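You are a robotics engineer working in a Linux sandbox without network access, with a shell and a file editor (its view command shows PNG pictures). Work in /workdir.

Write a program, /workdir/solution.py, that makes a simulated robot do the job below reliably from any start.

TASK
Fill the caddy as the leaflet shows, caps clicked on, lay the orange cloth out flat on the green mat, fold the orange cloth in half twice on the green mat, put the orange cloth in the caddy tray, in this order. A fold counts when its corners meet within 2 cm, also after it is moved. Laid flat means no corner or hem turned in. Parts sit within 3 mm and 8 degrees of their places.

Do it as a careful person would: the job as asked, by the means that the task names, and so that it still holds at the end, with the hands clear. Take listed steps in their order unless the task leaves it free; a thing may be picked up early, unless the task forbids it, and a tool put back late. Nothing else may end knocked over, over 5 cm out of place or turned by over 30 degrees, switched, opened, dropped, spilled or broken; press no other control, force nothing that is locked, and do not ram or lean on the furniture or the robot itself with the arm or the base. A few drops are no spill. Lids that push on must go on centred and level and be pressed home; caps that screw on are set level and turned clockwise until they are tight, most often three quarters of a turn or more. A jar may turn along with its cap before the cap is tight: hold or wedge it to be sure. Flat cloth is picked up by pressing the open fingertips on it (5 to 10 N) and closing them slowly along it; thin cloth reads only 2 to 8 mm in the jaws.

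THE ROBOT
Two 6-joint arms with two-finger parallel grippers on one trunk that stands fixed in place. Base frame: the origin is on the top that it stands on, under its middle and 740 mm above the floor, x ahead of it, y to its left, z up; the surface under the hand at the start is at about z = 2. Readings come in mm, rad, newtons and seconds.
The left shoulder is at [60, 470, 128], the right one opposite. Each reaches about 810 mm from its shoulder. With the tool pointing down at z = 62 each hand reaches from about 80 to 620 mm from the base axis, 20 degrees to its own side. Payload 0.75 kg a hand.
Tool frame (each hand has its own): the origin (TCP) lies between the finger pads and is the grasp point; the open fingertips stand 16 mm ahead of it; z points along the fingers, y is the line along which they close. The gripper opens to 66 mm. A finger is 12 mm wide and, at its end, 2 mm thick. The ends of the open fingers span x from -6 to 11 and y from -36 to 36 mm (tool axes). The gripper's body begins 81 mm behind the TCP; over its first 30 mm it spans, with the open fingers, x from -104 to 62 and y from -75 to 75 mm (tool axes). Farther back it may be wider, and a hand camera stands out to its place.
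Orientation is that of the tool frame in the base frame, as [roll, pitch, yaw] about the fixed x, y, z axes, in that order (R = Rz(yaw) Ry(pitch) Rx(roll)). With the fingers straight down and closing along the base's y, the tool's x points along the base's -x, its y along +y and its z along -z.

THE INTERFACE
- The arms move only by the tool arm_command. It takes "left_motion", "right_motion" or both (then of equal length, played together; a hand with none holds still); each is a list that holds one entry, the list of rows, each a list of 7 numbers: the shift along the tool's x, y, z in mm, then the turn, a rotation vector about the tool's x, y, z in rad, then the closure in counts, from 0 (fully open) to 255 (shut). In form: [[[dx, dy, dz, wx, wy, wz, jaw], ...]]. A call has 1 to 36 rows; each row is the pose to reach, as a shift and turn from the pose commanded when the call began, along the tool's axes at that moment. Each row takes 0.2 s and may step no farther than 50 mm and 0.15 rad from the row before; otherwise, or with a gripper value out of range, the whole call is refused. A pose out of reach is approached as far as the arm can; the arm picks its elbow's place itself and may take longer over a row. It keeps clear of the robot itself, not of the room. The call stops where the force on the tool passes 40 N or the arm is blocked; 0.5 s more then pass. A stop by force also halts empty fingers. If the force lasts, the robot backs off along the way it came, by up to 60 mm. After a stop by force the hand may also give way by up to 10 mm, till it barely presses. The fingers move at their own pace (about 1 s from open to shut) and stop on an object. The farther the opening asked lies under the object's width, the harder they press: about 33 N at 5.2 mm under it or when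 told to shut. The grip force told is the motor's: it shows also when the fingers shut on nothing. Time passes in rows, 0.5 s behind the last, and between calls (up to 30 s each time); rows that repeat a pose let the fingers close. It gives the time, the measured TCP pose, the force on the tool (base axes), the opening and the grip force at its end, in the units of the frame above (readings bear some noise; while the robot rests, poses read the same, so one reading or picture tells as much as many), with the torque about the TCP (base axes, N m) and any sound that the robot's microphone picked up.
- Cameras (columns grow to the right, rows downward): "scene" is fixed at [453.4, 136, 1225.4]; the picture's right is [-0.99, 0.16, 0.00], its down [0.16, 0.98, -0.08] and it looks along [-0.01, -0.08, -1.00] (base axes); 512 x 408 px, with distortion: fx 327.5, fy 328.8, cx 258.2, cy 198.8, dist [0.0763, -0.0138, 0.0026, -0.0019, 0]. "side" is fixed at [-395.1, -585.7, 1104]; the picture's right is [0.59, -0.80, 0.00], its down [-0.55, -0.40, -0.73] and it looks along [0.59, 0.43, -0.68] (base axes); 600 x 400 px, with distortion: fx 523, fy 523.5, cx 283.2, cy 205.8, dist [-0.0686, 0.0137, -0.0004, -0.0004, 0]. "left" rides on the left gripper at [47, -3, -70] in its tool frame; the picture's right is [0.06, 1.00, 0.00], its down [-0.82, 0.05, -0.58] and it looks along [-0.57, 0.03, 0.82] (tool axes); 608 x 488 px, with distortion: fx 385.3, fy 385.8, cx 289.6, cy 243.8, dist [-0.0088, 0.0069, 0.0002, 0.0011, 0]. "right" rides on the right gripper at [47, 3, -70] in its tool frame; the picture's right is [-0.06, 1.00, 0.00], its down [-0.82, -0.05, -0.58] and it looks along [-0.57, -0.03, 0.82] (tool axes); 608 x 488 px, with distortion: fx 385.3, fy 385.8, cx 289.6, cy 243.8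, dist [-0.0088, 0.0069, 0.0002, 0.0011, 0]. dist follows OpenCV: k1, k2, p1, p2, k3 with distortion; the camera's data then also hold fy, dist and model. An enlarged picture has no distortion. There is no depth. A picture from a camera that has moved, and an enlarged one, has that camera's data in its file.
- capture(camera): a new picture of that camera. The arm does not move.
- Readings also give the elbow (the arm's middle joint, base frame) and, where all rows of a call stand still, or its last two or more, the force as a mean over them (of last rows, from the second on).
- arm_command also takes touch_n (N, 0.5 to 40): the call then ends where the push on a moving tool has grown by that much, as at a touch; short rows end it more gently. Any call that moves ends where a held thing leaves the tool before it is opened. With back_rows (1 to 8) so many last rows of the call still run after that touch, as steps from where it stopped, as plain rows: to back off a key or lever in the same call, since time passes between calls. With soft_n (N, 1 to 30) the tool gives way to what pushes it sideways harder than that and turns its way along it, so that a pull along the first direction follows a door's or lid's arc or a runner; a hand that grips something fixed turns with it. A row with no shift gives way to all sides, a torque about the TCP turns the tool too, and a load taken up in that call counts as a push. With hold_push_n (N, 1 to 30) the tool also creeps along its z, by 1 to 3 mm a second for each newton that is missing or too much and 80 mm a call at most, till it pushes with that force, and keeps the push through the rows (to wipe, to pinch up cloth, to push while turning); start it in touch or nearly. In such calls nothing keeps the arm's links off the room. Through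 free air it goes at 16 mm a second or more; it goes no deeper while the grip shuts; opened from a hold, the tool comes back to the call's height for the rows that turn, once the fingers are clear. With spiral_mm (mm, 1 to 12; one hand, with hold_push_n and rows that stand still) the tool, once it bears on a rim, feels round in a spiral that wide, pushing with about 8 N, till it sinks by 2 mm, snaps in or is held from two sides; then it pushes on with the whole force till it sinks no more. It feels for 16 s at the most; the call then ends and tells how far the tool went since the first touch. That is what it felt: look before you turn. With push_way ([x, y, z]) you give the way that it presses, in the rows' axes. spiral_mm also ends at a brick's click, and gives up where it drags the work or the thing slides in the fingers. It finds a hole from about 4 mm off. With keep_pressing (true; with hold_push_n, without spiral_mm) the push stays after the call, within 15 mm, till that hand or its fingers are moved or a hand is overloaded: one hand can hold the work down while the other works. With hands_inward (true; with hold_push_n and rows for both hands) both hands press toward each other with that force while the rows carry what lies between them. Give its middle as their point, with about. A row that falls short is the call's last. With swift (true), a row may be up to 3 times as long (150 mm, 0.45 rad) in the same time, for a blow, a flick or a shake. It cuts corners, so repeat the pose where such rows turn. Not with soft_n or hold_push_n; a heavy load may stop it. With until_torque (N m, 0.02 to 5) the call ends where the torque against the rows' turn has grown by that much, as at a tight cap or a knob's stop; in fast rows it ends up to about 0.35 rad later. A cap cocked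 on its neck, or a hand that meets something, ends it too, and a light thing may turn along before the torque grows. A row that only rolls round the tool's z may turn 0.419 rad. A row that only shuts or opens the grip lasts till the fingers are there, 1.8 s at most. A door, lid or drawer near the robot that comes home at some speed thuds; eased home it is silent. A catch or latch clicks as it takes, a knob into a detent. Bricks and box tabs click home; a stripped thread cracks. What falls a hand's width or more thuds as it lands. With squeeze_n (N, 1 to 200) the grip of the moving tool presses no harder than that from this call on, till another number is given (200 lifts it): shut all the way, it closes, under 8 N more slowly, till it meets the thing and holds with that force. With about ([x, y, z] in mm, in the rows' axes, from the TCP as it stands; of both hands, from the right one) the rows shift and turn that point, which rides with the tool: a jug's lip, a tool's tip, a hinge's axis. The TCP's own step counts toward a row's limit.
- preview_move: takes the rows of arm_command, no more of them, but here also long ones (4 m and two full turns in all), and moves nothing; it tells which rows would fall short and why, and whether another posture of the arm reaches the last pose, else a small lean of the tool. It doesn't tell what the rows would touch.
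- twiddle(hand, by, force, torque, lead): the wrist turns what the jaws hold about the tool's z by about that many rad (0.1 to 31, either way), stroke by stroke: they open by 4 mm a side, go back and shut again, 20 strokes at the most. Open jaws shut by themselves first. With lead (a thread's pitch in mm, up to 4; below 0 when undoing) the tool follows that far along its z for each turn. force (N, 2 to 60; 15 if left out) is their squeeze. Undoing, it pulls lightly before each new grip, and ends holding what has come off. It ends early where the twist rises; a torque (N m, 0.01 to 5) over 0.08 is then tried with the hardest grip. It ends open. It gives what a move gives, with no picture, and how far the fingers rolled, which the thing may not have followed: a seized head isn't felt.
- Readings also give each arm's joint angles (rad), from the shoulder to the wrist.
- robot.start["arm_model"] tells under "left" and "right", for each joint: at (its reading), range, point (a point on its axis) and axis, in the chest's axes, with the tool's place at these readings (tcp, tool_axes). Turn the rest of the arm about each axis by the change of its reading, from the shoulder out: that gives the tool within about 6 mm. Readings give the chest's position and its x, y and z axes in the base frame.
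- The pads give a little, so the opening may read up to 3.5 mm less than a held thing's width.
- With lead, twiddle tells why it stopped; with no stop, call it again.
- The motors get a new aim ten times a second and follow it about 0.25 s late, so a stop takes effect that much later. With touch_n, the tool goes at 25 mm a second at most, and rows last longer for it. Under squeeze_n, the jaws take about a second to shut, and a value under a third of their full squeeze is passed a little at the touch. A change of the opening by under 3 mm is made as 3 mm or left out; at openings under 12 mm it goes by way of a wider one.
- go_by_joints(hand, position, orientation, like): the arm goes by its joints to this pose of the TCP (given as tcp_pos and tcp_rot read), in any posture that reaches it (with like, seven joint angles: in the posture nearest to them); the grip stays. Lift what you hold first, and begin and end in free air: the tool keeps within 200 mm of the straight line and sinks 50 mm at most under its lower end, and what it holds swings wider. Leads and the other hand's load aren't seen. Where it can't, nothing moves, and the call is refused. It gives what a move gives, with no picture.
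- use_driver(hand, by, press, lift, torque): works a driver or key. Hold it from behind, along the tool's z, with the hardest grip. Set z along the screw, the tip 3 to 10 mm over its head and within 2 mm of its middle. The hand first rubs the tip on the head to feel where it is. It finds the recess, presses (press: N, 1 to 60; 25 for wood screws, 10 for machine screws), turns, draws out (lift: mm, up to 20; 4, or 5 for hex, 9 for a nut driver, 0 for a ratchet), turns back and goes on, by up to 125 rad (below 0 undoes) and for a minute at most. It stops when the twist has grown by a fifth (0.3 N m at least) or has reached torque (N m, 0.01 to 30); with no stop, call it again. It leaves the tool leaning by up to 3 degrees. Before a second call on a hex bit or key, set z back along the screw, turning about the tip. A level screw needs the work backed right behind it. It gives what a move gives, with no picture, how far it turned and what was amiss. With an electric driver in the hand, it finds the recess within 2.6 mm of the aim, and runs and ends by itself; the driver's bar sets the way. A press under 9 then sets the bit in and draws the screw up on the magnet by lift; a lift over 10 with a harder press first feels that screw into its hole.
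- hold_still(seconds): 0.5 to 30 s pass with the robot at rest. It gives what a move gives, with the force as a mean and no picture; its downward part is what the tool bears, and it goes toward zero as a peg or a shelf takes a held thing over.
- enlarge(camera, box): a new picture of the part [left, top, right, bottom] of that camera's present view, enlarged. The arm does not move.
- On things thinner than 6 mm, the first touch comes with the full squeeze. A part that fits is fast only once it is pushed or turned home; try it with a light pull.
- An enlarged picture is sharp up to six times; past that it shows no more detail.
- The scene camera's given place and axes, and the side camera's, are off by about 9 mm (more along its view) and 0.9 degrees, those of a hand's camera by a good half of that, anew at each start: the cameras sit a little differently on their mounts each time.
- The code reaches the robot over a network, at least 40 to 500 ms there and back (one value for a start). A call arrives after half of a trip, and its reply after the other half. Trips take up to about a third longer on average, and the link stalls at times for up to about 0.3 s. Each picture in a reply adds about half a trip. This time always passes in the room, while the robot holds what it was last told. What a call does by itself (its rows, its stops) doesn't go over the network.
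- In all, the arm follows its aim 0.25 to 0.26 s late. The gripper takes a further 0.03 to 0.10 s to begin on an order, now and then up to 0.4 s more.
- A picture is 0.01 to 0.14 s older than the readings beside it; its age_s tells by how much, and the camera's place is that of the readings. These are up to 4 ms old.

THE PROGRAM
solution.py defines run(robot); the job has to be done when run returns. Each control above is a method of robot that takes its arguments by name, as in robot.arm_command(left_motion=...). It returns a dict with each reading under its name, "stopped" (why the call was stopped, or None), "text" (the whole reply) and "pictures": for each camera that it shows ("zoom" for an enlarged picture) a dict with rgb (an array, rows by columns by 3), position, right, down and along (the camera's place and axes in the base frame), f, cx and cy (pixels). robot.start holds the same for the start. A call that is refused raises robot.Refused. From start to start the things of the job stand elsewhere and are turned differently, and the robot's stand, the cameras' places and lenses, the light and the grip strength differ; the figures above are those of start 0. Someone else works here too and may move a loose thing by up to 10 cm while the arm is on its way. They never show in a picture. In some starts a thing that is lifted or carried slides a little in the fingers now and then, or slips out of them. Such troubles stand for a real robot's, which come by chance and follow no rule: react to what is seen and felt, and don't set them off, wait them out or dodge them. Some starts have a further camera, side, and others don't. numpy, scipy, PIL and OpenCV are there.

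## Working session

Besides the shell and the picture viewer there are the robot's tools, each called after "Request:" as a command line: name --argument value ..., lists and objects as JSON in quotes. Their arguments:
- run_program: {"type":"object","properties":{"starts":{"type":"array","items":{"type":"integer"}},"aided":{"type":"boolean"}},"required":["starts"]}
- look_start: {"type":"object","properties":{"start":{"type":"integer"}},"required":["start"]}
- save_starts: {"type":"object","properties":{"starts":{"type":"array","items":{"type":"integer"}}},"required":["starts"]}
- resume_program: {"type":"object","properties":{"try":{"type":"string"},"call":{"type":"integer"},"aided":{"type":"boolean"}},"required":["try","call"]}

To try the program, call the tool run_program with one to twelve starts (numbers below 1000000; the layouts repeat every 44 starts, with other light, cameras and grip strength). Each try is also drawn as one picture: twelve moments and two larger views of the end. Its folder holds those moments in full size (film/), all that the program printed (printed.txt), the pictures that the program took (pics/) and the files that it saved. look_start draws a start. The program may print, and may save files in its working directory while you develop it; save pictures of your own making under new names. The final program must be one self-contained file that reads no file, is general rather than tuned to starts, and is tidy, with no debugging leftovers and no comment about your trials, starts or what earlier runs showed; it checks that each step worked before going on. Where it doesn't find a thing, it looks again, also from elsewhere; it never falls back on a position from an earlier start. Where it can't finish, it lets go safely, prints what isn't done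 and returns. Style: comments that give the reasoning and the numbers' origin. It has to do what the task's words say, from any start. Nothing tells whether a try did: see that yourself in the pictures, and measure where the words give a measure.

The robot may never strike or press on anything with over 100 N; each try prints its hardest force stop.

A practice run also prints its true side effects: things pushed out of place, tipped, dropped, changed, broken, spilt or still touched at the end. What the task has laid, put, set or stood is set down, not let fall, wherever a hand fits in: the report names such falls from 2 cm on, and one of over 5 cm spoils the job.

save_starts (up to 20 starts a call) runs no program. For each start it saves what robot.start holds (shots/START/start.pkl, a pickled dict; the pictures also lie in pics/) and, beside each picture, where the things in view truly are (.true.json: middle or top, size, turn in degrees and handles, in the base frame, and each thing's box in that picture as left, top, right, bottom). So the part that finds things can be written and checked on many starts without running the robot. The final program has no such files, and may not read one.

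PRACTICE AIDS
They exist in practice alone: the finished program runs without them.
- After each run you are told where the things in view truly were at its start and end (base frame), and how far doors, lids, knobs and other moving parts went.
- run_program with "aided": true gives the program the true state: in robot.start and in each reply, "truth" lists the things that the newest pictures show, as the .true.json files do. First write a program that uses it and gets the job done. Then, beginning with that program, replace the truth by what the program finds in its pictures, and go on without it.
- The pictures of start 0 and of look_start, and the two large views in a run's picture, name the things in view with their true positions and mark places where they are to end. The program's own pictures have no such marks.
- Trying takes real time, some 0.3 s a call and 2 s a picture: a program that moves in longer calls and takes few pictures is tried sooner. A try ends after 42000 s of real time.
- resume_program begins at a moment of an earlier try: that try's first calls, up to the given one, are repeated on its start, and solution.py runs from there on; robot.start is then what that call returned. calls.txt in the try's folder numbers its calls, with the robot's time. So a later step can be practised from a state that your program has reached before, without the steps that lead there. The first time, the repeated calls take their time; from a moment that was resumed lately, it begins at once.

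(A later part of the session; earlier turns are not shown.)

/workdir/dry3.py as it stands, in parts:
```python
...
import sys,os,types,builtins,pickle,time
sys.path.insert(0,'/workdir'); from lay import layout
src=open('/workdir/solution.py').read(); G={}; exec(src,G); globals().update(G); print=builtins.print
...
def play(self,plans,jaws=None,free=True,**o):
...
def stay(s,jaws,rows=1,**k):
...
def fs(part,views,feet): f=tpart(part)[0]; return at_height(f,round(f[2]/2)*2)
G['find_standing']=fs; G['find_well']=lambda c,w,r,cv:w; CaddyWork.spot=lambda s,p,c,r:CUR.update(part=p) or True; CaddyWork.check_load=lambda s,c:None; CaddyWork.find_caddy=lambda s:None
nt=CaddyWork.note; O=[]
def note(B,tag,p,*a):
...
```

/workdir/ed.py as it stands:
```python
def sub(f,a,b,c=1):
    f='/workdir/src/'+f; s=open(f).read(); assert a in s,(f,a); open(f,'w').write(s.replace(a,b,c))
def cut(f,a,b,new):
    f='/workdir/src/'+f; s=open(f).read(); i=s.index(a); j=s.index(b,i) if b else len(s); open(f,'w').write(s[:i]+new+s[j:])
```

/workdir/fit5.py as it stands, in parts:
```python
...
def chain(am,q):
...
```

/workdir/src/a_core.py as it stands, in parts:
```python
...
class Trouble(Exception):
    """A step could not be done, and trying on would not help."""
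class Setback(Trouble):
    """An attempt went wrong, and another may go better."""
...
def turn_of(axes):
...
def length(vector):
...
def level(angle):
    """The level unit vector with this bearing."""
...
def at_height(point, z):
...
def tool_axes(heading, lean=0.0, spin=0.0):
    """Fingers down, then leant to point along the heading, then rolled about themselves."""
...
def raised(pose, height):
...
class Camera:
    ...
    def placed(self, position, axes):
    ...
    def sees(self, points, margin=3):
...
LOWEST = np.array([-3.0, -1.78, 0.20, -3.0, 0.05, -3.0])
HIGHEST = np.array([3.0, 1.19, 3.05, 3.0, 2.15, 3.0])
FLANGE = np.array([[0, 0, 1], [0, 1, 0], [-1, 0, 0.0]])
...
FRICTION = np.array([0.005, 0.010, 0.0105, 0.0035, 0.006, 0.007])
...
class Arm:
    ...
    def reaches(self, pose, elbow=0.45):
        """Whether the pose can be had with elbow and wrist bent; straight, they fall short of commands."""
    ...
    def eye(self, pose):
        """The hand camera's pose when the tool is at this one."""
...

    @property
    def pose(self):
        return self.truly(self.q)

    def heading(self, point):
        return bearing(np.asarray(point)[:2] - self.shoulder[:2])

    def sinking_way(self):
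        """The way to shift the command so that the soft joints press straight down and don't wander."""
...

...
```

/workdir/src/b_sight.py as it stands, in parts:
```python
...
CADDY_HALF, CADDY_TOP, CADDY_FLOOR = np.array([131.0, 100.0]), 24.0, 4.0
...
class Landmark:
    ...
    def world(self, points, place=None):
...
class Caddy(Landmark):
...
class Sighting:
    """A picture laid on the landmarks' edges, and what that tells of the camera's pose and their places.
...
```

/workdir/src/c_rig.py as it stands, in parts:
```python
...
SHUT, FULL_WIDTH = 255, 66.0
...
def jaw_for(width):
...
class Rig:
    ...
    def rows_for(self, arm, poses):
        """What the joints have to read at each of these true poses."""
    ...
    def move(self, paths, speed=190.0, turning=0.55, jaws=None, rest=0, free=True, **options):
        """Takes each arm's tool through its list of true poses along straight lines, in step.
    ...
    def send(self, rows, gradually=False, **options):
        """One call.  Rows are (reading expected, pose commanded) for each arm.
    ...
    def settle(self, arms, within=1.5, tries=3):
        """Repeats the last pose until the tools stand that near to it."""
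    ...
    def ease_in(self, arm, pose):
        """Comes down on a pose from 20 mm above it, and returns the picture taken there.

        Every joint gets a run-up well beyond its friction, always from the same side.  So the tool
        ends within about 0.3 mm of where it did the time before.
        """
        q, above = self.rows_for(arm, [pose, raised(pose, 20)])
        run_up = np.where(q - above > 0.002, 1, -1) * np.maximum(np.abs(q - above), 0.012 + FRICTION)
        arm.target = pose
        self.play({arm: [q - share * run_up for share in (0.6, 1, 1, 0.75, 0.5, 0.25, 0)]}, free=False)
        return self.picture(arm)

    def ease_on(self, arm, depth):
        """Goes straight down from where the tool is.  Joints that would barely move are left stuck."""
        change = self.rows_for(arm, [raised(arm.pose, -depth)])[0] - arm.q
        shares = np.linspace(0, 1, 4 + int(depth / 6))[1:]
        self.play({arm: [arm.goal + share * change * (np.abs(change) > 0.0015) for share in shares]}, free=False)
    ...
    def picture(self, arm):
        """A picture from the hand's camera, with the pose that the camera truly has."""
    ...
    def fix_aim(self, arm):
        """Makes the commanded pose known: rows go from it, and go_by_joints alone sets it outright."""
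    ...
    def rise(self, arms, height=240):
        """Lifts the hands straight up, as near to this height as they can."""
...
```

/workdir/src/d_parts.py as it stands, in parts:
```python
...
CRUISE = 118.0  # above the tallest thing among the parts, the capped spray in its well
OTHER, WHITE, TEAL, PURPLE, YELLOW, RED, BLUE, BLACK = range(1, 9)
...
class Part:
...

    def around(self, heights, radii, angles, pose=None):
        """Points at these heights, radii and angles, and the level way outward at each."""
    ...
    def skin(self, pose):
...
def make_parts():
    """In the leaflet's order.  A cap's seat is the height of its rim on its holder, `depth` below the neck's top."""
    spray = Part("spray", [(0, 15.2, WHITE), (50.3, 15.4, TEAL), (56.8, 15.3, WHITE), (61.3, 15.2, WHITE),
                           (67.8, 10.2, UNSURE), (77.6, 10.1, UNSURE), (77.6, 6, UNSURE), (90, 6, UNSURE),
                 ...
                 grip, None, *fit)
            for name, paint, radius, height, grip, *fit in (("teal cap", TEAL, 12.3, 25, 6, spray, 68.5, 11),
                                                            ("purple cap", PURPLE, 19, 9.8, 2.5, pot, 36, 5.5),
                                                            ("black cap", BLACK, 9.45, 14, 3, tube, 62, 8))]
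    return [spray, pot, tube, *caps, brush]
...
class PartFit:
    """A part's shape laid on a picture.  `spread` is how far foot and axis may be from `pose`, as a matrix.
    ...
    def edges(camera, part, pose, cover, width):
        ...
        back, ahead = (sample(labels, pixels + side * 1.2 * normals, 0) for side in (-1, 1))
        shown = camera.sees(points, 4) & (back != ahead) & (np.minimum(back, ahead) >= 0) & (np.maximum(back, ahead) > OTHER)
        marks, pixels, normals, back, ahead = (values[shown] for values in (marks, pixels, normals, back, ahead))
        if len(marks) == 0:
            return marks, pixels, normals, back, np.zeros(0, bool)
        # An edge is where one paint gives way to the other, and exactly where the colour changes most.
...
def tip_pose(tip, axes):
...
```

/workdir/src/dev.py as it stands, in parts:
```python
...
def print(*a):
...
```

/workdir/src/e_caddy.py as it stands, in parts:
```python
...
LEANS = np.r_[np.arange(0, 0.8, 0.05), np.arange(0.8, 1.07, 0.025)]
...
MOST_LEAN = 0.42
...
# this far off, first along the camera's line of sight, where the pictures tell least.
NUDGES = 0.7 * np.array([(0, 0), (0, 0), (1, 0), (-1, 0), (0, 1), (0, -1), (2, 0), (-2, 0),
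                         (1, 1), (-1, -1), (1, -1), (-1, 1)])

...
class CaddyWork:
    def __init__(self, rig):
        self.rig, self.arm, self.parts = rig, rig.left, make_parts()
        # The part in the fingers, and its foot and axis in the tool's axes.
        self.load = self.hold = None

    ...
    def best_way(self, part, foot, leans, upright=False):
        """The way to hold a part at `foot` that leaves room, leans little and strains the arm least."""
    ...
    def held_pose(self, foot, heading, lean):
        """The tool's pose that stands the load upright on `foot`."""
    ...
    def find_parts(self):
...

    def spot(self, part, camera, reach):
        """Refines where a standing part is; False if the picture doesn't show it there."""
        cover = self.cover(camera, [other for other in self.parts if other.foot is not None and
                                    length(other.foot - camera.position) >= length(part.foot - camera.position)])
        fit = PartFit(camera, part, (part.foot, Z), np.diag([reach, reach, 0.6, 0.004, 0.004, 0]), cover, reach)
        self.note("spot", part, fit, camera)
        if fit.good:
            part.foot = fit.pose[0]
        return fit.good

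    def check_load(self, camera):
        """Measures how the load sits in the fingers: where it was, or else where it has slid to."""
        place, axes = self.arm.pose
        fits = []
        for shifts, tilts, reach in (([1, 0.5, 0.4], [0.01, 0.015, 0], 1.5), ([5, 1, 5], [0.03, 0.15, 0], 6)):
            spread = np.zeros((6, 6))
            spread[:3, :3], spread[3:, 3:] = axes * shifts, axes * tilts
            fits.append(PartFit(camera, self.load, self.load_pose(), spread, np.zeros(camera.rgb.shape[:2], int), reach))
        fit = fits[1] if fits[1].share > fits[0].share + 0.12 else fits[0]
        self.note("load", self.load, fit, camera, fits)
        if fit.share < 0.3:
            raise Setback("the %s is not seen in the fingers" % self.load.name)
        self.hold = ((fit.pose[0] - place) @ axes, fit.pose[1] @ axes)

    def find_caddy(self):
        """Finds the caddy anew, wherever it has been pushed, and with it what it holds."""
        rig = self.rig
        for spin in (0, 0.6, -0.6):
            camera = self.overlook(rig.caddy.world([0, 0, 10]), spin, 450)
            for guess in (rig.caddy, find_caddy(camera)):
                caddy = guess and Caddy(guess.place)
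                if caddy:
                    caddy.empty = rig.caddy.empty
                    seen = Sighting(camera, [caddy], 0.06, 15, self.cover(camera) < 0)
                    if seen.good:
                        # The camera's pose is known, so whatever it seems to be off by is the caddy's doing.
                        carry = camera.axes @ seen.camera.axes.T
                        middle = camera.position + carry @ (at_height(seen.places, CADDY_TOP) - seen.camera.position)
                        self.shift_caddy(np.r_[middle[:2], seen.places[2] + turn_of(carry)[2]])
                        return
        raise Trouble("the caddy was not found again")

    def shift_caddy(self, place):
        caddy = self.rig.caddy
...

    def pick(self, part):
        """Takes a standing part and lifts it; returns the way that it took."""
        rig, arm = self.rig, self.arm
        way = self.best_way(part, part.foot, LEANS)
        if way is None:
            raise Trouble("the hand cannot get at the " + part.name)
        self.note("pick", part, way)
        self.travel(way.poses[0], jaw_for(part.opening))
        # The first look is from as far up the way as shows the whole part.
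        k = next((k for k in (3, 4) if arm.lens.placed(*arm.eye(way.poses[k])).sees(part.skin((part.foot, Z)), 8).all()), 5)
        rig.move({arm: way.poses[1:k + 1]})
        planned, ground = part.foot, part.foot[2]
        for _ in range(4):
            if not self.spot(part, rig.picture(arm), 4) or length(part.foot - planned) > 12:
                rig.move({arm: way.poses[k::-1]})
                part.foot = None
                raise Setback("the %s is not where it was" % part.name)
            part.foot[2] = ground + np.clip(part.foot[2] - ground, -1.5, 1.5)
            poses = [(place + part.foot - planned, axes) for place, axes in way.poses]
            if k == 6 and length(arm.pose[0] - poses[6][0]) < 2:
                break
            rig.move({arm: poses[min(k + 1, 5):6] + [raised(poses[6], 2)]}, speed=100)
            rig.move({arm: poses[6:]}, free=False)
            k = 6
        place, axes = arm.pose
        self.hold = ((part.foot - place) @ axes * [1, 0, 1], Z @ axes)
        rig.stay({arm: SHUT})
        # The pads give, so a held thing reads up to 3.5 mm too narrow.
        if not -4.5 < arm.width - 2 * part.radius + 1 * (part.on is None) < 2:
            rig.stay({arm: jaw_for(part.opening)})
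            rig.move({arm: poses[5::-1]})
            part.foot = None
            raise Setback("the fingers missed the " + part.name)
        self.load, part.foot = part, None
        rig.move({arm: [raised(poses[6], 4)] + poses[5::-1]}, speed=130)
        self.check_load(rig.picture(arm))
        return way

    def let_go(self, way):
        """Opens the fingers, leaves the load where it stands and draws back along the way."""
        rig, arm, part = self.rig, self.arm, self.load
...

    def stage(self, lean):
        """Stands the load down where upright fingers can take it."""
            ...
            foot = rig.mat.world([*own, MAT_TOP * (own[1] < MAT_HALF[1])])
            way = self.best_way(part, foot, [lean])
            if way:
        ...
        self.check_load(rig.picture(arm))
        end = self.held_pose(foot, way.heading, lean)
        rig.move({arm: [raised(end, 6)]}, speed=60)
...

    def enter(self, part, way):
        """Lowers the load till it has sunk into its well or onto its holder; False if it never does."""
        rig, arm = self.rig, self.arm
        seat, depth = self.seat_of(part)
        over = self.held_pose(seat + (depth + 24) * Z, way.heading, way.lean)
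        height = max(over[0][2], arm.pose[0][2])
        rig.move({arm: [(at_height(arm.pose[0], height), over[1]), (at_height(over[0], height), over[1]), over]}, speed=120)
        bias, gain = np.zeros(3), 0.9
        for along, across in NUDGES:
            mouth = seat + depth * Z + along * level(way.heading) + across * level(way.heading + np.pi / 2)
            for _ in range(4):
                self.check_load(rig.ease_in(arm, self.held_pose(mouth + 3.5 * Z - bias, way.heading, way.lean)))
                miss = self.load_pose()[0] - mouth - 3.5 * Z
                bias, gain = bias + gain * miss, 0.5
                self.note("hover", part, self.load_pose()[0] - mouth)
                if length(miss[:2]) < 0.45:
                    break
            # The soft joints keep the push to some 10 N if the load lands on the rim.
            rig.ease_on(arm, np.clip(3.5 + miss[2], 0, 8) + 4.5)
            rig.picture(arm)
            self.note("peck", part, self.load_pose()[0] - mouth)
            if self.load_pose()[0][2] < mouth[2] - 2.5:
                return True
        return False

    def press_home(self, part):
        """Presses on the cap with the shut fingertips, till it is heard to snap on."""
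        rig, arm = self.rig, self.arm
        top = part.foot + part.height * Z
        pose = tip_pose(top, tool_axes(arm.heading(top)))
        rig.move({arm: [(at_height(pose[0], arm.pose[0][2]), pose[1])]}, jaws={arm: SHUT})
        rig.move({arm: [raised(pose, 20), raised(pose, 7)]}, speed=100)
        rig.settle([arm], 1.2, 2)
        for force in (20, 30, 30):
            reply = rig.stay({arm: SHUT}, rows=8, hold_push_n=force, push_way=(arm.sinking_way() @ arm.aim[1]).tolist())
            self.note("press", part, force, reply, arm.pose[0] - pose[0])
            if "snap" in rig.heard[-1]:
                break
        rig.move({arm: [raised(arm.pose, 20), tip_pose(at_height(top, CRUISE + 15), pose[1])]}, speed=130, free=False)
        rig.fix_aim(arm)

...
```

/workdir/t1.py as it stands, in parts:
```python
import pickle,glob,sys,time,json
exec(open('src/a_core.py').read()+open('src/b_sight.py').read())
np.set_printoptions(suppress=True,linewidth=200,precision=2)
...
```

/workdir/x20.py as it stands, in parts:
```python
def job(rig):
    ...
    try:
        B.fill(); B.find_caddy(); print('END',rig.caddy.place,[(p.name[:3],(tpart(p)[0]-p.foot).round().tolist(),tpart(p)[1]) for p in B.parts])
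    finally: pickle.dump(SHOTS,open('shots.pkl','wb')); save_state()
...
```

```bash
cd /workdir; cat > /tmp/p.py <<'E'
import sys; sys.path.insert(0,'/workdir')
from ed import *
sub('a_core.py','HIGHEST = np.array([3.0, 1.19,','HIGHEST = np.array([3.0, 1.21,')
sub('d_parts.py','''[(0, 15.2, WHITE), (50.3, 15.4, TEAL), (56.8, 15.3, WHITE), (61.3, 15.2, WHITE),''','''[(0, 15.2, WHITE), (50.3, 15.45, TEAL), (56.8, 15.4, WHITE), (61.3, 15.25, WHITE),''')
sub('d_parts.py','TEAL, 12.3, 25, 6, spray, 68.5, 11)','TEAL, 12.4, 25.2, 6, spray, 68.5, 9.5)')
sub('d_parts.py','PURPLE, 19, 9.8, 2.5, pot, 36, 5.5)','PURPLE, 19.2, 9.9, 2.5, pot, 36, 6.2)')
sub('d_parts.py','BLACK, 9.45, 14, 3,','BLACK, 9.33, 13.9, 3,')
sub('d_parts.py','''        shown = camera.sees(points, 4) & (back != ahead) & (np.minimum(back, ahead) >= 0) & (np.maximum(back, ahead) > OTHER)
''','''        shown = camera.sees(points, 4) & (back != ahead) & (np.minimum(back, ahead) >= 0) & (np.maximum(back, ahead) > OTHER)
        if part.done and part.well:
            shown &= marks[:, 0] > CADDY_TOP - CADDY_FLOOR + 1
''')
cut('c_rig.py','''        q, above = self.rows_for(arm, [pose, raised(pose, 20)])''','''    def ease_on''','''        q, above = self.rows_for(arm, [pose, raised(pose, 20)])
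        above = np.where(np.abs(q - above) < 0.002, q, above)
        # What the way down lacks of that is made up beforehand, up there, where nothing is near.
        extra = np.where(q > above, 1, -1) * np.maximum(0.012 + FRICTION - np.abs(q - above), 0)
        arm.target = pose
        self.play({arm: [above] + [above - share * extra for share in (1, 1, 0.5)]
                   + list(np.linspace(above, q, 6))}, free=False)
        return self.picture(arm)

''')
sub('c_rig.py','''from the same side.  So the tool
        ends within about 0.3 mm of where it did the time before.''','''from the same side.  So the tool
        ends within about half a millimetre of where it did the time before.''')
cut('e_caddy.py','''    def spot(self, part''','''    def shift_caddy''','''    def spot(self, part, camera, reach):
        """Refines where a standing part is; False if the picture doesn't show it there."""
        behind = [other for other in self.parts if other.foot is not None and
                  length(other.middle - camera.position) >= length(part.middle - camera.position)]
        fit = PartFit(camera, part, (part.foot, Z), np.diag([reach, reach, 1, 0, 0, 0]), self.cover(camera, behind), reach)
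        self.note("spot", part, fit, camera)
        if fit.good:
            part.foot = fit.pose[0]
        return fit.good

    def check_load(self, camera):
        """Measures how the load sits in the fingers: where it was, or else where it has slid to."""
        place, axes = self.arm.pose
        fits = []
        for shifts, tilts, reach in (([1, 0.5, 1], [0.01, 0.02, 0], 2), ([5, 1, 5], [0.03, 0.15, 0], 6)):
            spread = np.zeros((6, 6))
            spread[:3, :3], spread[3:, 3:] = axes * shifts, axes * tilts
            fits.append(PartFit(camera, self.load, self.load_pose(), spread, np.zeros(camera.rgb.shape[:2], int), reach))
        fit = fits[1] if fits[1].share > fits[0].share + 0.12 else fits[0]
        self.note("load", self.load, fit, camera, fits)
        if fit.share < 0.3 or self.arm.width < self.load.radius:
            raise Setback("the %s is not seen in the fingers" % self.load.name)
        self.hold = ((fit.pose[0] - place) @ axes, fit.pose[1] @ axes)

    def track_caddy(self, camera, guess):
        """Moves the caddy, and what it holds, to where the picture shows it; False if not near the guess."""
        caddy = Caddy(guess.place)
        caddy.empty = self.rig.caddy.empty
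        seen = Sighting(camera, [caddy], 0.06, 15, self.cover(camera) < 0)
        if seen.good:
            # The camera's pose is known, so whatever it seems to be off by is the caddy's doing.
            carry = camera.axes @ seen.camera.axes.T
            middle = camera.position + carry @ (at_height(seen.places, CADDY_TOP) - seen.camera.position)
            self.shift_caddy(np.r_[middle[:2], seen.places[2] + turn_of(carry)[2]])
        return seen.good

    def look_for_caddy(self):
        """Finds the caddy anew, wherever it has been pushed; returns the picture that shows it."""
        for spin in (0, 0.6, -0.6):
            camera = self.overlook(self.rig.caddy.world([30, 0, 10]), spin, 430)
            if self.track_caddy(camera, self.rig.caddy):
                return camera
            found = find_caddy(camera)
            if found and self.track_caddy(camera, found):
                return camera
        raise Trouble("the caddy was not found again")

''')
cut('e_caddy.py','''    def pick(self, part)''','''    def let_go''','''    def pick(self, part):
        """Takes a standing part and lifts it."""
        rig, arm = self.rig, self.arm
        # At the arm's full stretch the fingertips may stop a little short of the part's middle.
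        for short in (0, 3, 6):
            planned = part.foot - short * level(arm.heading(part.foot))
            way = self.best_way(part, planned, LEANS)
            if way:
                break
        else:
            raise Trouble("the hand cannot get at the " + part.name)
        self.note("pick", part, way)
        self.travel(way.poses[0], jaw_for(part.opening))
        # The first look is from as far up the way as shows the whole part.
        k = next((k for k in (3, 4) if arm.lens.placed(*arm.eye(way.poses[k])).sees(part.skin((part.foot, Z)), 8).all()), 5)
        rig.move({arm: way.poses[1:k + 1]})
        for _ in range(4):
            if not self.spot(part, rig.picture(arm), 4) or length(part.foot - planned) > 14:
                rig.move({arm: way.poses[k::-1]})
                part.foot = None
                raise Setback("the %s is not where it was" % part.name)
            part.foot[2] = planned[2] + np.clip(part.foot[2] - planned[2], -1.5, 1.5)
            for share in np.linspace(1, 0, 7):
                shift = part.foot - planned - (1 - share) * level(way.heading) * ((part.foot - planned) @ level(way.heading))
                poses = [(place + shift, axes) for place, axes in way.poses]
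                if all(arm.reaches(pose, 0.33) for pose in poses):
                    break
            if k == 6 and length(arm.pose[0] - poses[6][0]) < 2:
                break
            rig.move({arm: poses[min(k + 1, 5):6] + [raised(poses[6], 2)]}, speed=100)
            rig.move({arm: poses[6:]}, free=False)
            k = 6
        place, axes = arm.pose
        self.hold, self.lean = ((part.foot - place) @ axes * [1, 0, 1], Z @ axes), way.lean
        rig.stay({arm: SHUT})
        # The pads give, so a held thing reads up to 3.5 mm too narrow.
        if not -4.5 < arm.width - 2 * part.radius + 1 * (part.on is None) < 2:
            rig.stay({arm: jaw_for(part.opening)})
            rig.move({arm: poses[5::-1]})
            part.foot = None
            raise Setback("the fingers missed the " + part.name)
        self.load, part.foot = part, None
        rig.move({arm: [raised(poses[6], 4)] + poses[5::-1]}, speed=130)
        self.check_load(rig.picture(arm))

''')
sub('e_caddy.py','''        # The part in the fingers, and its foot and axis in the tool's axes.
        self.load = self.hold = None''','''        # The part in the fingers, its foot and axis in the tool's axes, and the lean it was taken with.
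        self.load = self.hold = self.lean = None''')
sub('e_caddy.py','def stage(self, lean):','def stage(self):')
sub('e_caddy.py','way = self.best_way(part, foot, [lean])','way = self.best_way(part, foot, [self.lean])')
sub('e_caddy.py','end = self.held_pose(foot, way.heading, lean)','end = self.held_pose(foot, way.heading, way.lean)')
cut('e_caddy.py','''    def enter(self''',None,'''    def enter(self, part, way):
        """Lowers the load till it has sunk into its well or onto its holder; False if it never does."""
        rig, arm = self.rig, self.arm
        seat, depth = self.seat_of(part)
        # The first approach can be 5 mm off, so it stays above the spray's nozzle.
        hover = 3.5 + (max(part.on.height - part.seat - depth, 0) if part.on else 0)
        over = self.held_pose(seat + (depth + hover + 20) * Z, way.heading, way.lean)
        height, upright = max(over[0][2], arm.pose[0][2]), self.hold[1]
        rig.move({arm: [(at_height(arm.pose[0], height), over[1]), (at_height(over[0], height), over[1]), over]}, speed=120)
        bias, gains = np.zeros(3), itertools.chain([0.8, 0.8, 0.5], itertools.repeat(0.35))
        for along, across in NUDGES:
            mouth = seat + depth * Z + along * level(way.heading) + across * level(way.heading + np.pi / 2)
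            for within in np.arange(0.4, 1, 0.08):
                self.check_load(rig.ease_in(arm, self.held_pose(mouth + hover * Z - bias, way.heading, way.lean)))
                miss = self.load_pose()[0] - mouth - hover * Z
                self.note("hover", part, self.load_pose()[0] - mouth)
                if length(self.hold[1] - upright) > 0.08:
                    raise Setback("the %s has tipped in the fingers" % part.name)
                bias, ready, hover = bias + next(gains) * miss, length(miss[:2]) < within and hover < 5, 3.5
                if ready:
                    break
            # The soft joints keep the push to some 10 N if the load lands on the rim.
            rig.ease_on(arm, np.clip(3.5 + miss[2], 0, 8) + 4.3)
            rig.picture(arm)
            self.note("peck", part, self.load_pose()[0] - mouth)
            if self.load_pose()[0][2] < mouth[2] - 2.3:
                return True
        return False

    def press_home(self, part):
        """Presses on the cap with the shut fingertips, till it is heard to snap on."""
        rig, arm = self.rig, self.arm
        top = part.foot + part.height * Z
        pose = tip_pose(top, tool_axes(arm.heading(top)))
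        rig.move({arm: [(at_height(pose[0], arm.pose[0][2]), pose[1])]}, jaws={arm: SHUT})
        for force in (20, 30, 38):
            rig.move({arm: [raised(pose, 20), raised(pose, 7)]}, speed=100)
            rig.settle([arm], 1.2, 2)
            way = arm.sinking_way()
            if force <= 30:
                reply = rig.stay({arm: SHUT}, rows=8, hold_push_n=force, push_way=(way @ arm.aim[1]).tolist())
            else:
                reply = rig.send({arm: [(raised(arm.reading, -min(deep, 7)), (arm.aim[0] + deep * way, arm.aim[1]))
                                        for deep in range(3, 48, 3)]}, touch_n=force)
            self.note("press", part, force, reply, arm.pose[0] - pose[0])
            rig.move({arm: [raised(arm.pose, 20), tip_pose(at_height(top, CRUISE + 15), pose[1])]}, speed=130, free=False)
            rig.fix_aim(arm)
            if "snap" in " ".join(rig.heard):
                return

    def put_in(self, part):
        """Carries the load to its place in the caddy and leaves it there."""
        rig, arm = self.rig, self.arm
        rig.heard.clear()
        for _ in range(3):
            way = self.best_way(part, self.seat_of(part)[0], [self.lean], upright=True)
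            if way is None:
                raise Setback("there is no room for the hand at the %s's place" % part.name)
            self.note("put", part, way)
            self.travel(way.poses[0])
            if self.sight_seat(part, way):
                break
            rig.rise([arm], way.poses[0][0][2])
            self.look_for_caddy()
        else:
            raise Setback("the %s's place is not seen" % part.name)
        if not self.enter(part, way):
            raise Setback("the %s does not go into its place" % part.name)
        seat = self.seat_of(part)[0]
        rig.ease_on(arm, max(1, self.load_pose()[0][2] - seat[2] + 2.5))
        self.note("in", part, self.load_pose()[0] - seat)
        self.let_go(way)
        part.foot, part.done = seat, True
        rig.caddy.empty.discard(part.well)
        if part.on and "snap" not in " ".join(rig.heard):
            self.press_home(part)
        if not self.spot(part, rig.picture(arm), 4) and not self.spot(part, self.look_for_caddy(), 4):
            part.foot, part.done = None, False
            rig.caddy.empty |= {part.well} - {None}
            raise Setback("the %s is not seen in its place" % part.name)
        # The caddy is light, and may have slid a little under the push.
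        moved, part.foot = part.foot - seat, seat
        self.shift_caddy(rig.caddy.place + moved * [1, 1, 0])
        if part.on and "snap" not in " ".join(rig.heard):
            print("The %s was not heard to click on." % part.name)

    def recover(self):
        """After a setback: gets the hand clear, and stands down whatever it still holds."""
        rig, arm = self.rig, self.arm
        rig.rise([arm], CRUISE + 60)
        rig.fix_aim(arm)
        if self.load and arm.width < self.load.radius:
            self.load = None
        if self.load:
            self.stage()

    def fill(self):
        self.find_parts()
        for part in self.parts:
            for _ in range(7):
                try:
                    if part.foot is None:
                        self.find_parts()
                    if part.foot is None:
                        raise Trouble("the %s was not found" % part.name)
                    self.pick(part)
                    if self.lean > MOST_LEAN:
                        self.stage()
                        continue
                    self.put_in(part)
                    break
                except Setback as setback:
                    self.note("setback", part, setback)
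                    self.recover()
            else:
                raise Trouble("the %s could not be put in" % part.name)
''')
sub('e_caddy.py','''NUDGES = 0.7 * np.array([(0, 0), (0, 0), (1, 0), (-1, 0), (0, 1), (0, -1), (2, 0), (-2, 0),
                         (1, 1), (-1, -1), (1, -1), (-1, 1)])''','''NUDGES = [(0, 0), (0, 0), (0.9, 0), (-0.9, 0), (0, 0.9), (0, -0.9), (1.7, 0), (-1.7, 0)]''')
sub('d_parts.py','''    def around(self''','''    @property
    def middle(self):
        return self.foot + self.axis * self.height / 2

    def around(self''')
E
python3 /tmp/p.py; sed -i 's/B.find_caddy()/B.look_for_caddy()/' x20.py; sed -i 's/CaddyWork.find_caddy=/CaddyWork.look_for_caddy=/' dry3.py; cat mk.sh; ./mk.sh x20.py; python3 dry3.py 0,4,21,29,26,41 q 2>&1 | head -20
```

```text
#!/bin/bash
# usage: mk.sh xN.py  -> solution.py (dev build)
cat src/[a-z]_*.py src/dev.py src/devc.py "$@" > solution.py && python3 -c "import ast;ast.parse(open('solution.py').read())"
0 spr.0/36>.0/20 put.5/44 put.0/37>.0/8 swa.2/28>.2/20 tea.2/12>.2/35 pur.2/49>.2/13 bla.3/21>.3/49 bru.0/41>.0/13 2s
4 spr.2/37>.2/20 put.4/13>.4/8 swa.0/13>.0/20 tea1.1/9 tea.0/33>.0/34 pur.5/13 pur.0/30>.0/12 bla.7/18 bla.0/33>.0/49 bru.0/55>.0/13 3s
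21 spr.2/16>.2/20 put.0/34>.0/8 swa.0/30>.0/20 tea1.1/9 tea.0/33>.0/34 pur.0/21>.0/12 bla.6/12 bla.0/33>.0/49 bru.2/52>.2/10 3s
29 spr.0/30>.0/20 put.1/40>.1/8 swa.1/40>.1/20 tea.0/49>.0/34 pur.7/8 pur.0/30>.0/12 bla.9/9 bla.0/33>.0/49 bru.3/25>.3/10 3s
26 spr.3/11>.3/20 put.9/4 put.0/39>.0/8 swa.6/69 swa.1/49>.1/20 tea.0/10>.0/35 pur.0/30>.0/14 bla.2/11>.2/49 bru.1/46>.1/11 2s
41 spr.2/11>.2/20 put.0/29>.0/8 swa.5/5 swa.0/48>.0/20 tea.0/24>.0/34 pur.9/11 pur.0/30>.0/12 bla.2/19>.2/49 bru.2/31>.2/10 3s
```

Request:
run_program --starts '[0,16,21,24]' --aided true

```text
start 0: the program ran to its end; ended at 410 s after 323 calls; force stops 0; side effects: none; picture: runs/035_start0/film.png
truly, at the start (base frame, mm): screen spray middle [521.0, 206.0, 45.0], turned 75.0 degrees; putty pot middle [591.0, 72.0, 22.0], turned -143.0 degrees; red dust brush middle [535.0, 291.0, 39.0], turned -65.0 degrees; yellow swab tube middle [617.0, 315.0, 35.0], turned 80.0 degrees; teal spray cap middle [651.0, 364.0, 13.0], turned 139.0 degrees; purple pot cap middle [592.0, 159.0, 5.0], turned -45.0 degrees; black tube cap middle [646.0, 234.0, 7.0], turned 14.0 degrees; orange cloth middle [360.0, -372.0, 21.0], its own corners [[334.0, -402.0, 1.0], [409.0, -458.0, 1.0], [375.0, -459.0, 14.0], [321.0, -250.0, 1.0]], 24% lying open; green mat top [374.0, -40.0, 2.0], turned -90.0 degrees; caddy tray top [306.0, 280.0, 4.0], turned -90.0 degrees; test charger middle [345.0, 795.0, 19.0], turned -90.0 degrees; yellow mended phone middle [467.0, 755.0, 77.0], turned -90.0 degrees; green mended phone middle [467.0, 675.0, 77.0], turned -90.0 degrees; blue mended phone middle [467.0, 835.0, 77.0], turned -90.0 degrees; charging lead plug middle [282.0, 602.0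, 4.0], turned 0.0 degrees; charging lead plug middle [324.0, 602.0, 4.0], turned 0.0 degrees
truly, at the end (base frame, mm): screen spray middle [433.0, 348.0, 49.0], turned 87.0 degrees; putty pot middle [433.0, 294.0, 26.0], turned -147.0 degrees; red dust brush middle [434.0, 245.0, 43.0], turned -121.0 degrees; yellow swab tube middle [434.0, 208.0, 39.0], turned 61.0 degrees; teal spray cap middle [433.0, 348.0, 85.0], turned 177.0 degrees; purple pot cap middle [433.0, 294.0, 45.0], turned 27.0 degrees; black tube cap middle [434.0, 208.0, 73.0], turned 2.0 degrees; orange cloth middle [360.0, -372.0, 21.0], its own corners [[334.0, -402.0, 1.0], [409.0, -458.0, 1.0], [375.0, -459.0, 14.0], [321.0, -250.0, 1.0]], 24% lying open; green mat top [374.0, -40.0, 2.0], turned -90.0 degrees; caddy tray top [306.0, 280.0, 4.0], turned -90.0 degrees; care caddy middle [337.0, 280.0, 12.0], turned -90.0 degrees; white charging lead middle [303.0, 494.0, 2.0]; white charging lead middle [225.0, 494.0, 2.0]; white charging lead middle [381.0, 494.0, 2.0]; caddy leaflet middle [646.0, -275.0, 133.0], turned -90.0 degrees; black mended phone middle [467.0, 595.0, 77.0], turned -90.0 degrees

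start 16: the program ran to its end; ended at 422 s after 313 calls; force stops 0; side effects: none; picture: runs/035_start16/film.png
truly, at the start (base frame, mm): screen spray middle [448.0, 431.0, 45.0], turned 86.0 degrees; putty pot middle [663.0, 89.0, 22.0], turned 98.0 degrees; red dust brush middle [613.0, 228.0, 39.0], turned -67.0 degrees; yellow swab tube middle [588.0, 101.0, 35.0], turned -71.0 degrees; teal spray cap middle [518.0, 399.0, 13.0], turned 5.0 degrees; purple pot cap middle [534.0, 261.0, 5.0], turned 170.0 degrees; black tube cap middle [702.0, 144.0, 7.0], turned -6.0 degrees; orange cloth middle [346.0, -385.0, 18.0], its own corners [[315.0, -386.0, 1.0], [342.0, -494.0, 1.0], [292.0, -417.0, 37.0], [409.0, -309.0, 1.0]], 23% lying open; green mat top [374.0, -40.0, 2.0], turned -90.0 degrees; caddy tray top [306.0, 280.0, 4.0], turned -90.0 degrees; care caddy middle [337.0, 280.0, 12.0], turned -90.0 degrees; white charging lead middle [303.0, 494.0, 2.0]; white charging lead middle [225.0, 494.0, 2.0]; white charging lead middle [381.0, 494.0, 2.0]; caddy leaflet middle [642.0, -276.0, 133.0], turned -92.0 degrees
truly, at the end (base frame, mm): screen spray middle [433.0, 347.0, 49.0], turned 74.0 degrees; putty pot middle [433.0, 294.0, 26.0], turned 72.0 degrees; red dust brush middle [433.0, 246.0, 43.0], turned -109.0 degrees; yellow swab tube middle [433.0, 208.0, 39.0], turned -71.0 degrees; teal spray cap middle [433.0, 347.0, 85.0], turned -5.0 degrees; purple pot cap middle [433.0, 294.0, 45.0], turned 146.0 degrees; black tube cap middle [433.0, 208.0, 73.0], turned 9.0 degrees; orange cloth middle [346.0, -385.0, 18.0], its own corners [[315.0, -386.0, 1.0], [342.0, -494.0, 1.0], [292.0, -417.0, 37.0], [409.0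, -309.0, 1.0]], 23% lying open; green mat top [374.0, -40.0, 2.0], turned -90.0 degrees; caddy tray top [306.0, 280.0, 4.0], turned -90.0 degrees; care caddy middle [337.0, 280.0, 12.0], turned -90.0 degrees; white charging lead middle [303.0, 494.0, 2.0]; white charging lead middle [225.0, 494.0, 2.0]; white charging lead middle [381.0, 494.0, 2.0]; caddy leaflet middle [642.0, -276.0, 133.0], turned -92.0 degrees; black mended phone middle [467.0, 595.0, 77.0], turned -90.0 degrees

start 21: the program ran to its end; ended at 337 s after 230 calls; force stops 0; side effects: none; picture: runs/035_start21/film.png
truly, at the start (base frame, mm): screen spray middle [571.0, 129.0, 45.0], turned -50.0 degrees; putty pot middle [572.0, 346.0, 22.0], turned -103.0 degrees; red dust brush middle [609.0, 178.0, 39.0], turned -88.0 degrees; yellow swab tube middle [513.0, 279.0, 35.0], turned -154.0 degrees; teal spray cap middle [661.0, -25.0, 13.0], turned -179.0 degrees; purple pot cap middle [555.0, 451.0, 5.0], turned -90.0 degrees; black tube cap middle [693.0, 315.0, 7.0], turned -36.0 degrees; orange cloth middle [361.0, -381.0, 20.0], its own corners [[335.0, -422.0, 1.0], [411.0, -481.0, 1.0], [345.0, -453.0, 20.0], [360.0, -321.0, 1.0]], 21% lying open; green mat top [374.0, -40.0, 2.0], turned -90.0 degrees; caddy tray top [306.0, 280.0, 4.0], turned -90.0 degrees; yellow mended phone middle [467.0, 755.0, 77.0], turned -90.0 degrees; green mended phone middle [467.0, 675.0, 77.0], turned -90.0 degrees; test charger middle [345.0, 795.0, 19.0], turned -90.0 degrees; blue mended phone middle [467.0, 835.0, 77.0], turned -90.0 degrees; black mended phone middle [467.0, 595.0, 77.0], turned -90.0 degrees; charging lead plug middle [324.0, 602.0, 4.0], turned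 0.0 degrees
truly, at the end (base frame, mm): screen spray middle [420.0, 354.0, 49.0], turned -33.0 degrees; putty pot middle [419.0, 301.0, 26.0], turned -137.0 degrees; red dust brush middle [609.0, 178.0, 39.0], turned -88.0 degrees; yellow swab tube middle [419.0, 215.0, 39.0], turned -166.0 degrees; teal spray cap middle [420.0, 354.0, 85.0], turned -117.0 degrees; purple pot cap middle [419.0, 301.0, 45.0], turned -134.0 degrees; black tube cap middle [693.0, 315.0, 7.0], turned -36.0 degrees; orange cloth middle [361.0, -381.0, 20.0], its own corners [[335.0, -422.0, 1.0], [411.0, -481.0, 1.0], [345.0, -453.0, 20.0], [360.0, -321.0, 1.0]], 21% lying open; green mat top [374.0, -40.0, 2.0], turned -90.0 degrees; caddy tray top [293.0, 287.0, 4.0], turned -90.0 degrees; care caddy middle [324.0, 287.0, 12.0], turned -90.0 degrees; caddy leaflet middle [646.0, -285.0, 133.0], turned -90.0 degrees

start 24: the program ran to its end; ended at 489 s after 313 calls; force stops 0; side effects: none; picture: runs/035_start24/film.png
truly, at the start (base frame, mm): screen spray middle [584.0, 177.0, 45.0], turned -143.0 degrees; putty pot middle [555.0, 332.0, 22.0], turned -177.0 degrees; red dust brush middle [607.0, 271.0, 39.0], turned -92.0 degrees; yellow swab tube middle [665.0, 385.0, 35.0], turned -104.0 degrees; teal spray cap middle [701.0, 255.0, 13.0], turned -54.0 degrees; purple pot cap middle [659.0, 123.0, 5.0], turned -149.0 degrees; black tube cap middle [555.0, 232.0, 7.0], turned -63.0 degrees; orange cloth middle [344.0, -384.0, 25.0], its own corners [[318.0, -411.0, 1.0], [392.0, -464.0, 1.0], [336.0, -461.0, 32.0], [382.0, -305.0, 9.0]], 20% lying open; green mat top [374.0, -40.0, 2.0], turned -90.0 degrees; caddy tray top [306.0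, 280.0, 4.0], turned -90.0 degrees; test charger middle [345.0, 795.0, 19.0], turned -90.0 degrees; yellow mended phone middle [467.0, 755.0, 77.0], turned -90.0 degrees; green mended phone middle [467.0, 675.0, 77.0], turned -90.0 degrees; blue mended phone middle [467.0, 835.0, 77.0], turned -90.0 degrees; charging lead plug middle [324.0, 602.0, 4.0], turned 0.0 degrees; charging lead plug middle [282.0, 602.0, 4.0], turned 0.0 degrees
truly, at the end (base frame, mm): screen spray middle [432.0, 349.0, 49.0], turned -132.0 degrees; putty pot middle [432.0, 295.0, 26.0], turned 152.0 degrees; red dust brush middle [607.0, 271.0, 39.0], turned -92.0 degrees; yellow swab tube middle [370.0, 340.0, 13.0], turned -143.0 degrees; teal spray cap middle [432.0, 349.0, 85.0], turned -4.0 degrees; purple pot cap middle [432.0, 295.0, 45.0], turned -154.0 degrees; black tube cap middle [433.0, 209.0, 29.0], turned -120.0 degrees; orange cloth middle [344.0, -384.0, 25.0], its own corners [[318.0, -411.0, 1.0], [392.0, -464.0, 1.0], [336.0, -461.0, 32.0], [382.0, -305.0, 9.0]], 20% lying open; green mat top [374.0, -40.0, 2.0], turned -90.0 degrees; caddy tray top [305.0, 281.0, 4.0], turned -90.0 degrees; care caddy middle [336.0, 281.0, 12.0], turned -90.0 degrees; caddy leaflet middle [646.0, -285.0, 133.0], turned -90.0 degrees
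```

```bash
cd /workdir; python3 cl.py 035 all | cut -c1-330 | head -70
```

```text
== 035_start0
found
#39 SPR 0.00 PUT#54 w[-.4,.0] h1.5 h0.4 P[-.1,-.5,-4.1] s[.0,-.2,-.2]127/.89
#68 PUT 0.45 L[.0,.1,-1.4|-.3,.0]
#92 PUT 0.00 L[.8,.0,-.4|-.1,.2] PUT#107 w[.5,.1] h1.0 h0.6 h0.5 P[-.0,.4,-4.2] s[.3,-.3,-.8]225/.94
#123 SWA 0.10 L[-.8,.2,-1.1|.1,.0] PUT#132 w[-.3,.3] h1.8 h0.2 P[-.5,.5,-4.3] s[-.2,-.1,-.1]107/.97
#146 TEA 0.20 L[-.8,.2,-2.1|-.1,.2] PUT#163 s[-.5,-.1,-.4]155/.90 h1.5 h0.9 h0.5 P[-.1,-.6,-4.1] prS[-4.8,1.5,-.5|-1.0,1.0,67.4] s[.7,-.1,-.2]59/.65
#186 PUR 0.20 PUT#203 s[-.9,1.2,-.5]289/.94 h1.5 h0.6 h0.5 P[-.2,-.1,-4.3] prS[-3.9,.9,.4|-1.0,.0,36.0] s[.0,-.9,.0]137/.91
#224 BLA 0.25 PUT#239 s[-.9,1.3,.2]149/.99 h1.1 h0.1 P[.0,.2,-3.8] pr[-1.2,1.9,.3|.0,.0,62.0] pr[-3.0,3.5,.4|-1.0,1.0,62.0] prS[-2.1,2.5,-.3|.0,1.0,62.0] s[.9,-.4,.1]91/.95
#267 BRU 0.00 s[-.1,.4,-.4]77/.43 <#271 setback brush the brush is not where it was> found
#277 BRU 0.00 s[-.2,.4,-.3]78/.43 <#281 setback brush the brush is not where it was> found
#287 BRU 0.00 s[-.8,.4,-.3]81/.44 <#291 setback brush the brush is not where it was> found
#297 BRU 0.00 s[-.2,.3,-.4]83/.45 s[-.2,.3,.5]102/.47 s[-.1,.1,.2]105/.48 L[-1.4,-.2,-1.6|.5,.5] PUT#309 w[-1.6,1.4] h0.3 P[.1,-.4,-4.5] s[1.3,-.6,-.2]67/.66 <END [330.4 282.5  -0. ] [('spr', [0.0, -1.0, 0.0], 0), ('put', [1.0, -2.0, 2.0], 0), ('swa', [2.0, -2.0, -0.0], 0), ('tea', [0.0, -1.0, 0.0], 0), ('pu>
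== 035_start16
found
#39 SPR 0.00 PUT#48 w[.1,.0] h1.6 h0.4 P[-.2,-.3,-3.6] s[-1.1,-.4,-.4]125/.89
#62 PUT 0.70 L[-.6,.1,-1.1|-.3,-.1]
#86 PUT 0.00 L[-.3,.2,-.8|.2,-.1] PUT#98 w[.9,.6] h1.7 h0.9 h0.5 P[-.2,.1,-4.0] s[-.2,-.1,-.7]223/.89
#114 SWA 0.40 L[-1.6,.1,-1.5|.1,.1] PUT#131 L[.2,.0,-.7|.1,-.1] w[.5,-.5] h1.1 h0.3 P[.0,-.1,-4.8] s[.0,.1,-.0]10/.00 s[.6,-1.0,.0]53/.00
#147 TEA 0.00 L[-.4,.1,-.9|.2,.0] PUT#156 s[-.1,.1,-.4]150/.85 h0.8 h0.5 h0.6 h0.3 P[.1,-.3,-4.4] prS[-3.1,1.6,-.1|.0,1.0,67.4] s[.4,-.4,-.1]95/.79
#179 PUR 0.00 PUT#191 s[.4,.9,.2]314/.96 h0.5 h0.5 h0.3 P[.3,-.7,-4.5] pr[-3.0,2.5,.9|1.0,-.0,37.0] prS[-3.9,1.1,.1|-1.0,.0,36.0] s[-.2,-.1,-.1]133/.91
#216 BLA 0.70 L[-1.1,.2,-1.0|.2,.0]
#240 BLA 0.00 PUT#252 s[-.2,1.1,-.2]138/.96 h2.4 h0.2 P[-.1,-.1,-4.7] pr[-3.2,1.4,1.5|-1.0,.0,62.0] prS[-.9,.5,-.4|.0,.0,63.0] s[.4,-.3,.0]24/.48
#278 BRU 0.25 L[-4.8,.2,-3.6|1.8,.0] PUT#295 w[-.0,.7] h2.0 h0.5 h0.4 P[-.5,-.1,-4.7] s[.1,-.3,.1]91/.87 <END [345.  278.4  -0. ] [('spr', [-0.0, -2.0, 0.0], 0), ('put', [-1.0, -2.0, 1.0], 0), ('swa', [-1.0, -2.0, 0.0], 0), ('tea', [-0.0, -2.0, 0.0], 0), (>
== 035_start21
found
#39 SPR 0.25 L[-.3,.2,-.7|-.0,.2] PUT#51 w[.6,-.1] h1.0 h0.4 P[.3,.1,-4.0] s[.5,.4,-.3]38/.00
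#65 PUT 0.00 L[-.4,.2,-1.4|-.0,-.0] PUT#74 w[-.9,-.3] h1.0 h0.3 P[-.1,.0,-4.0] s[-.6,-.0,-.8]224/.96
#88 SWA 0.00 L[-1.5,.5,-.9|.4,-.0] PUT#97 w[.1,-.2] h1.3 h0.4 P[-.1,-.3,-4.3] s[-.3,-.3,-.1]104/.95
#111 TEA 1.05 s[2.1,-1.6,-1.7]66/.46 s[.2,-.3,-1.8]69/.49 L[1.7,.1,.6|.0,.0] L[1.2,-.1,-4.3|-1.4,.1]
#135 TEA 0.00 PUT#144 s[1.5,.9,-.4]122/.84 h0.2 h0.9 h0.8 h0.7 h0.5 P[.1,.0,-4.9] pr[-3.8,1.1,-.3|.0,.0,68.4] prS[-3.1,1.8,-1.0|.0,.0,67.4] s[-.5,-.6,-.1]48/.56
#174 PUR 0.00 PUT#183 s[.4,.7,-.4]264/.91 h0.8 h1.1 h0.4 P[.5,-.1,-3.3] pr[-3.2,1.2,1.4|.0,.0,37.0] prS[-2.4,1.5,.7|.0,.0,36.0] s[-2.2,1.9,-.0]14/.11 s[.0,.0,.0]0/.00 <#214 setback purple cap the purple cap is not seen in its place> found[('pur', None)] <<run_path>.Trouble: the purple cap was not found>
== 035_start24
found
#39 SPR 0.20 L[.9,-.0,.4|-.3,.2] PUT#56 w[.4,-.2] h1.5 h0.4 P[-.1,.0,-4.6] s[-.4,.5,-.3]122/.89
#70 PUT 0.00 L[-2.0,.0,-1.0|.5,.2] PUT#82 w[.3,-.2] h0.8 h1.3 h0.8 h0.8 h0.7 P[-.9,-.2,-4.1] s[-1.0,-.3,-.8]219/.92
#102 SWA 0.35 L[-.7,.4,-.8|.0,-.5] PUT#111 w[1.1,.3] h1.8 h1.3 h0.4 P[-.2,.5,-4.7] s[-.9,-.4,-.0]16/.00
#127 TEA 1.05 s[.0,.0,.0]0/.00 <#131 setback teal cap the teal cap is not where it was> found
#138 TEA 0.83 L[1.9,.2,-4.2|-2.3,-.0]
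#163 TEA 0.00 L[-2.2,.2,-2.4|-.3,.0] PUT#172 s[.6,.6,-.3]146/.86 h2.3 h1.1 h1.1 h0.3 P[.2,-.2,-5.0] prS[-4.0,.2,-.2|.0,.0,67.4] s[.0,-.1,-.1]91/.79
#195 PUR 0.55
#214 PUR 0.00 L[.5,.1,-.8|.5,-.0] PUT#223 s[.2,.3,.2]279/.95 h1.7 h0.9 h0.7 h0.7 h0.3 P[-.6,.0,-4.7] prS[-2.0,1.3,.7|.0,.0,36.0] s[-.4,.4,-.1]116/.87
#250 BLA 0.00 L[.3,-.4,-11.4|32.2,-.2] PUT#259 s[.7,-.3,.4]122/.85 L[-1.9,.1,4.0|-.4,.1] h3.0 h1.6 h1.9 h1.3 h0.4 P[-.3,.3,-4.8] pr[-11.6,8.2,-35.8|63.7,-130.7,44.0] pr[-14.9,10.2,-40.6|63.7,-130.7,44.0] pr[-9.1,6.5,-32.8|63.7,-130.7,44.0] s[-2.1,1.0,-.1]12/.12 s[.0,.0,.0]0/.00 <#297 setback black cap the black cap is not seen i
```

```bash
cd /workdir; grep -E "black" runs/035_start24/out.txt | cut -c1-190 | head -16; grep -E "SOUND|TEXT" runs/035_start24/out.txt | tail -5 | cut -c1-160; grep -E "purple" runs/035_start21/out.txt | tail -6 | cut -c1-190; python3 pq.py 035_start24:253,256,259,262 035_start21:210,214 035_start0:270 035_start16:144 2>&1 | head -5
```

```text
   #253 t=393.8 spot black cap moved [-0.15 -0.32  0.19] vs true [-0.1 -0.1  0.1] 0 88 0.93
   #256 t=397.0 spot black cap moved [0.08 0.1  0.55] vs true [-0.   0.1  0.7] 0 64 0.64
   #259 t=401.2 load black cap moved [  0.35  -0.4  -11.45] tilt [32.2 -0.2] vs true [-0.3  0.4 11.9] 0 [0.52, 0.67] w 17.7
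   #262 t=405.9 load black cap moved [-0.07 -0.02 -0.03] tilt [ 0.1 -0. ] vs true [ 0.8 -1.5 12. ] 35 [0.69, 0.68] w 17.7
   #265 t=410.8 load black cap moved [-1.95  0.11  4.  ] tilt [-0.4  0.1] vs true [ 0.4 -0.6  5.7] 19 [0.53, 0.67] w 17.7
   #265 t=410.8 hover black cap [0.43 2.95 7.34] F [ 7.8 -6.  15. ]
   #267 t=414.2 load black cap moved [-0.05  0.2   0.22] tilt [-0.1 -0. ] vs true [ 1.6 -1.1  4.9] 18 [0.7, 0.7] w 17.4
   #267 t=414.2 hover black cap [-0.37 -1.58  6.57] F [ 8.7 -4.9 14. ]
   #269 t=417.6 load black cap moved [-0.07  0.03  0.13] tilt [-0. -0.] vs true [ 0.8 -1.4  5.2] 18 [0.7, 0.7] w 17.4
   #269 t=417.6 hover black cap [-0.16 -1.91 -0.12] F [ 7.8 -6.9  9.4]
   #271 t=420.9 load black cap moved [-0.2  -0.03  0.46] tilt [-0.1 -0. ] vs true [ 1.2 -0.4  4.2] 17 [0.71, 0.72] w 17.4
   #271 t=420.9 hover black cap [ 1.28  0.18 -1.16] F [ 1.8 -2.   2.2]
   #273 t=424.4 load black cap moved [-0.13  0.05  0.23] tilt [-0. -0.] vs true [ 0.6 -0.3  4. ] 16 [0.72, 0.72] w 17.4
   #273 t=424.4 hover black cap [-0.38  0.2   1.63] F [ 2.5 -1.2  2.1]
   #275 t=426.5 peck black cap [-0.26  0.34 -4.76] F [ 3.5 -1.5  2.8]
   #276 t=428.4 in black cap [-0.93 -0.44 -3.37] F [ 1.5 -1.6  1.4]
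     #192 SOUND snap
     #247 SOUND snap
   #203 t=299.1 press purple cap 20 None [-3.2  1.2  1.4] true [ 0.  0. 37.] 3 1 F [ 3.8 -3.  20.2]
   #209 t=307.7 press purple cap 30 snap [-2.4  1.5  0.7] true [ 0.  0. 36.] 0 0 F [ 6.2 -1.7 28.1]
   #212 t=310.2 spot purple cap moved [-2.18  1.93 -0.03] vs true [11.1 -4.9 -0.5] 0 14 0.11
   #214 t=312.9 spot purple cap moved [0. 0. 0.] vs true [ 1.2  1.3 -0.5] 0 0 0.00
#214 t=312.9 setback purple cap the purple cap is not seen in its place
<run_path>.Trouble: the purple cap was not found
```

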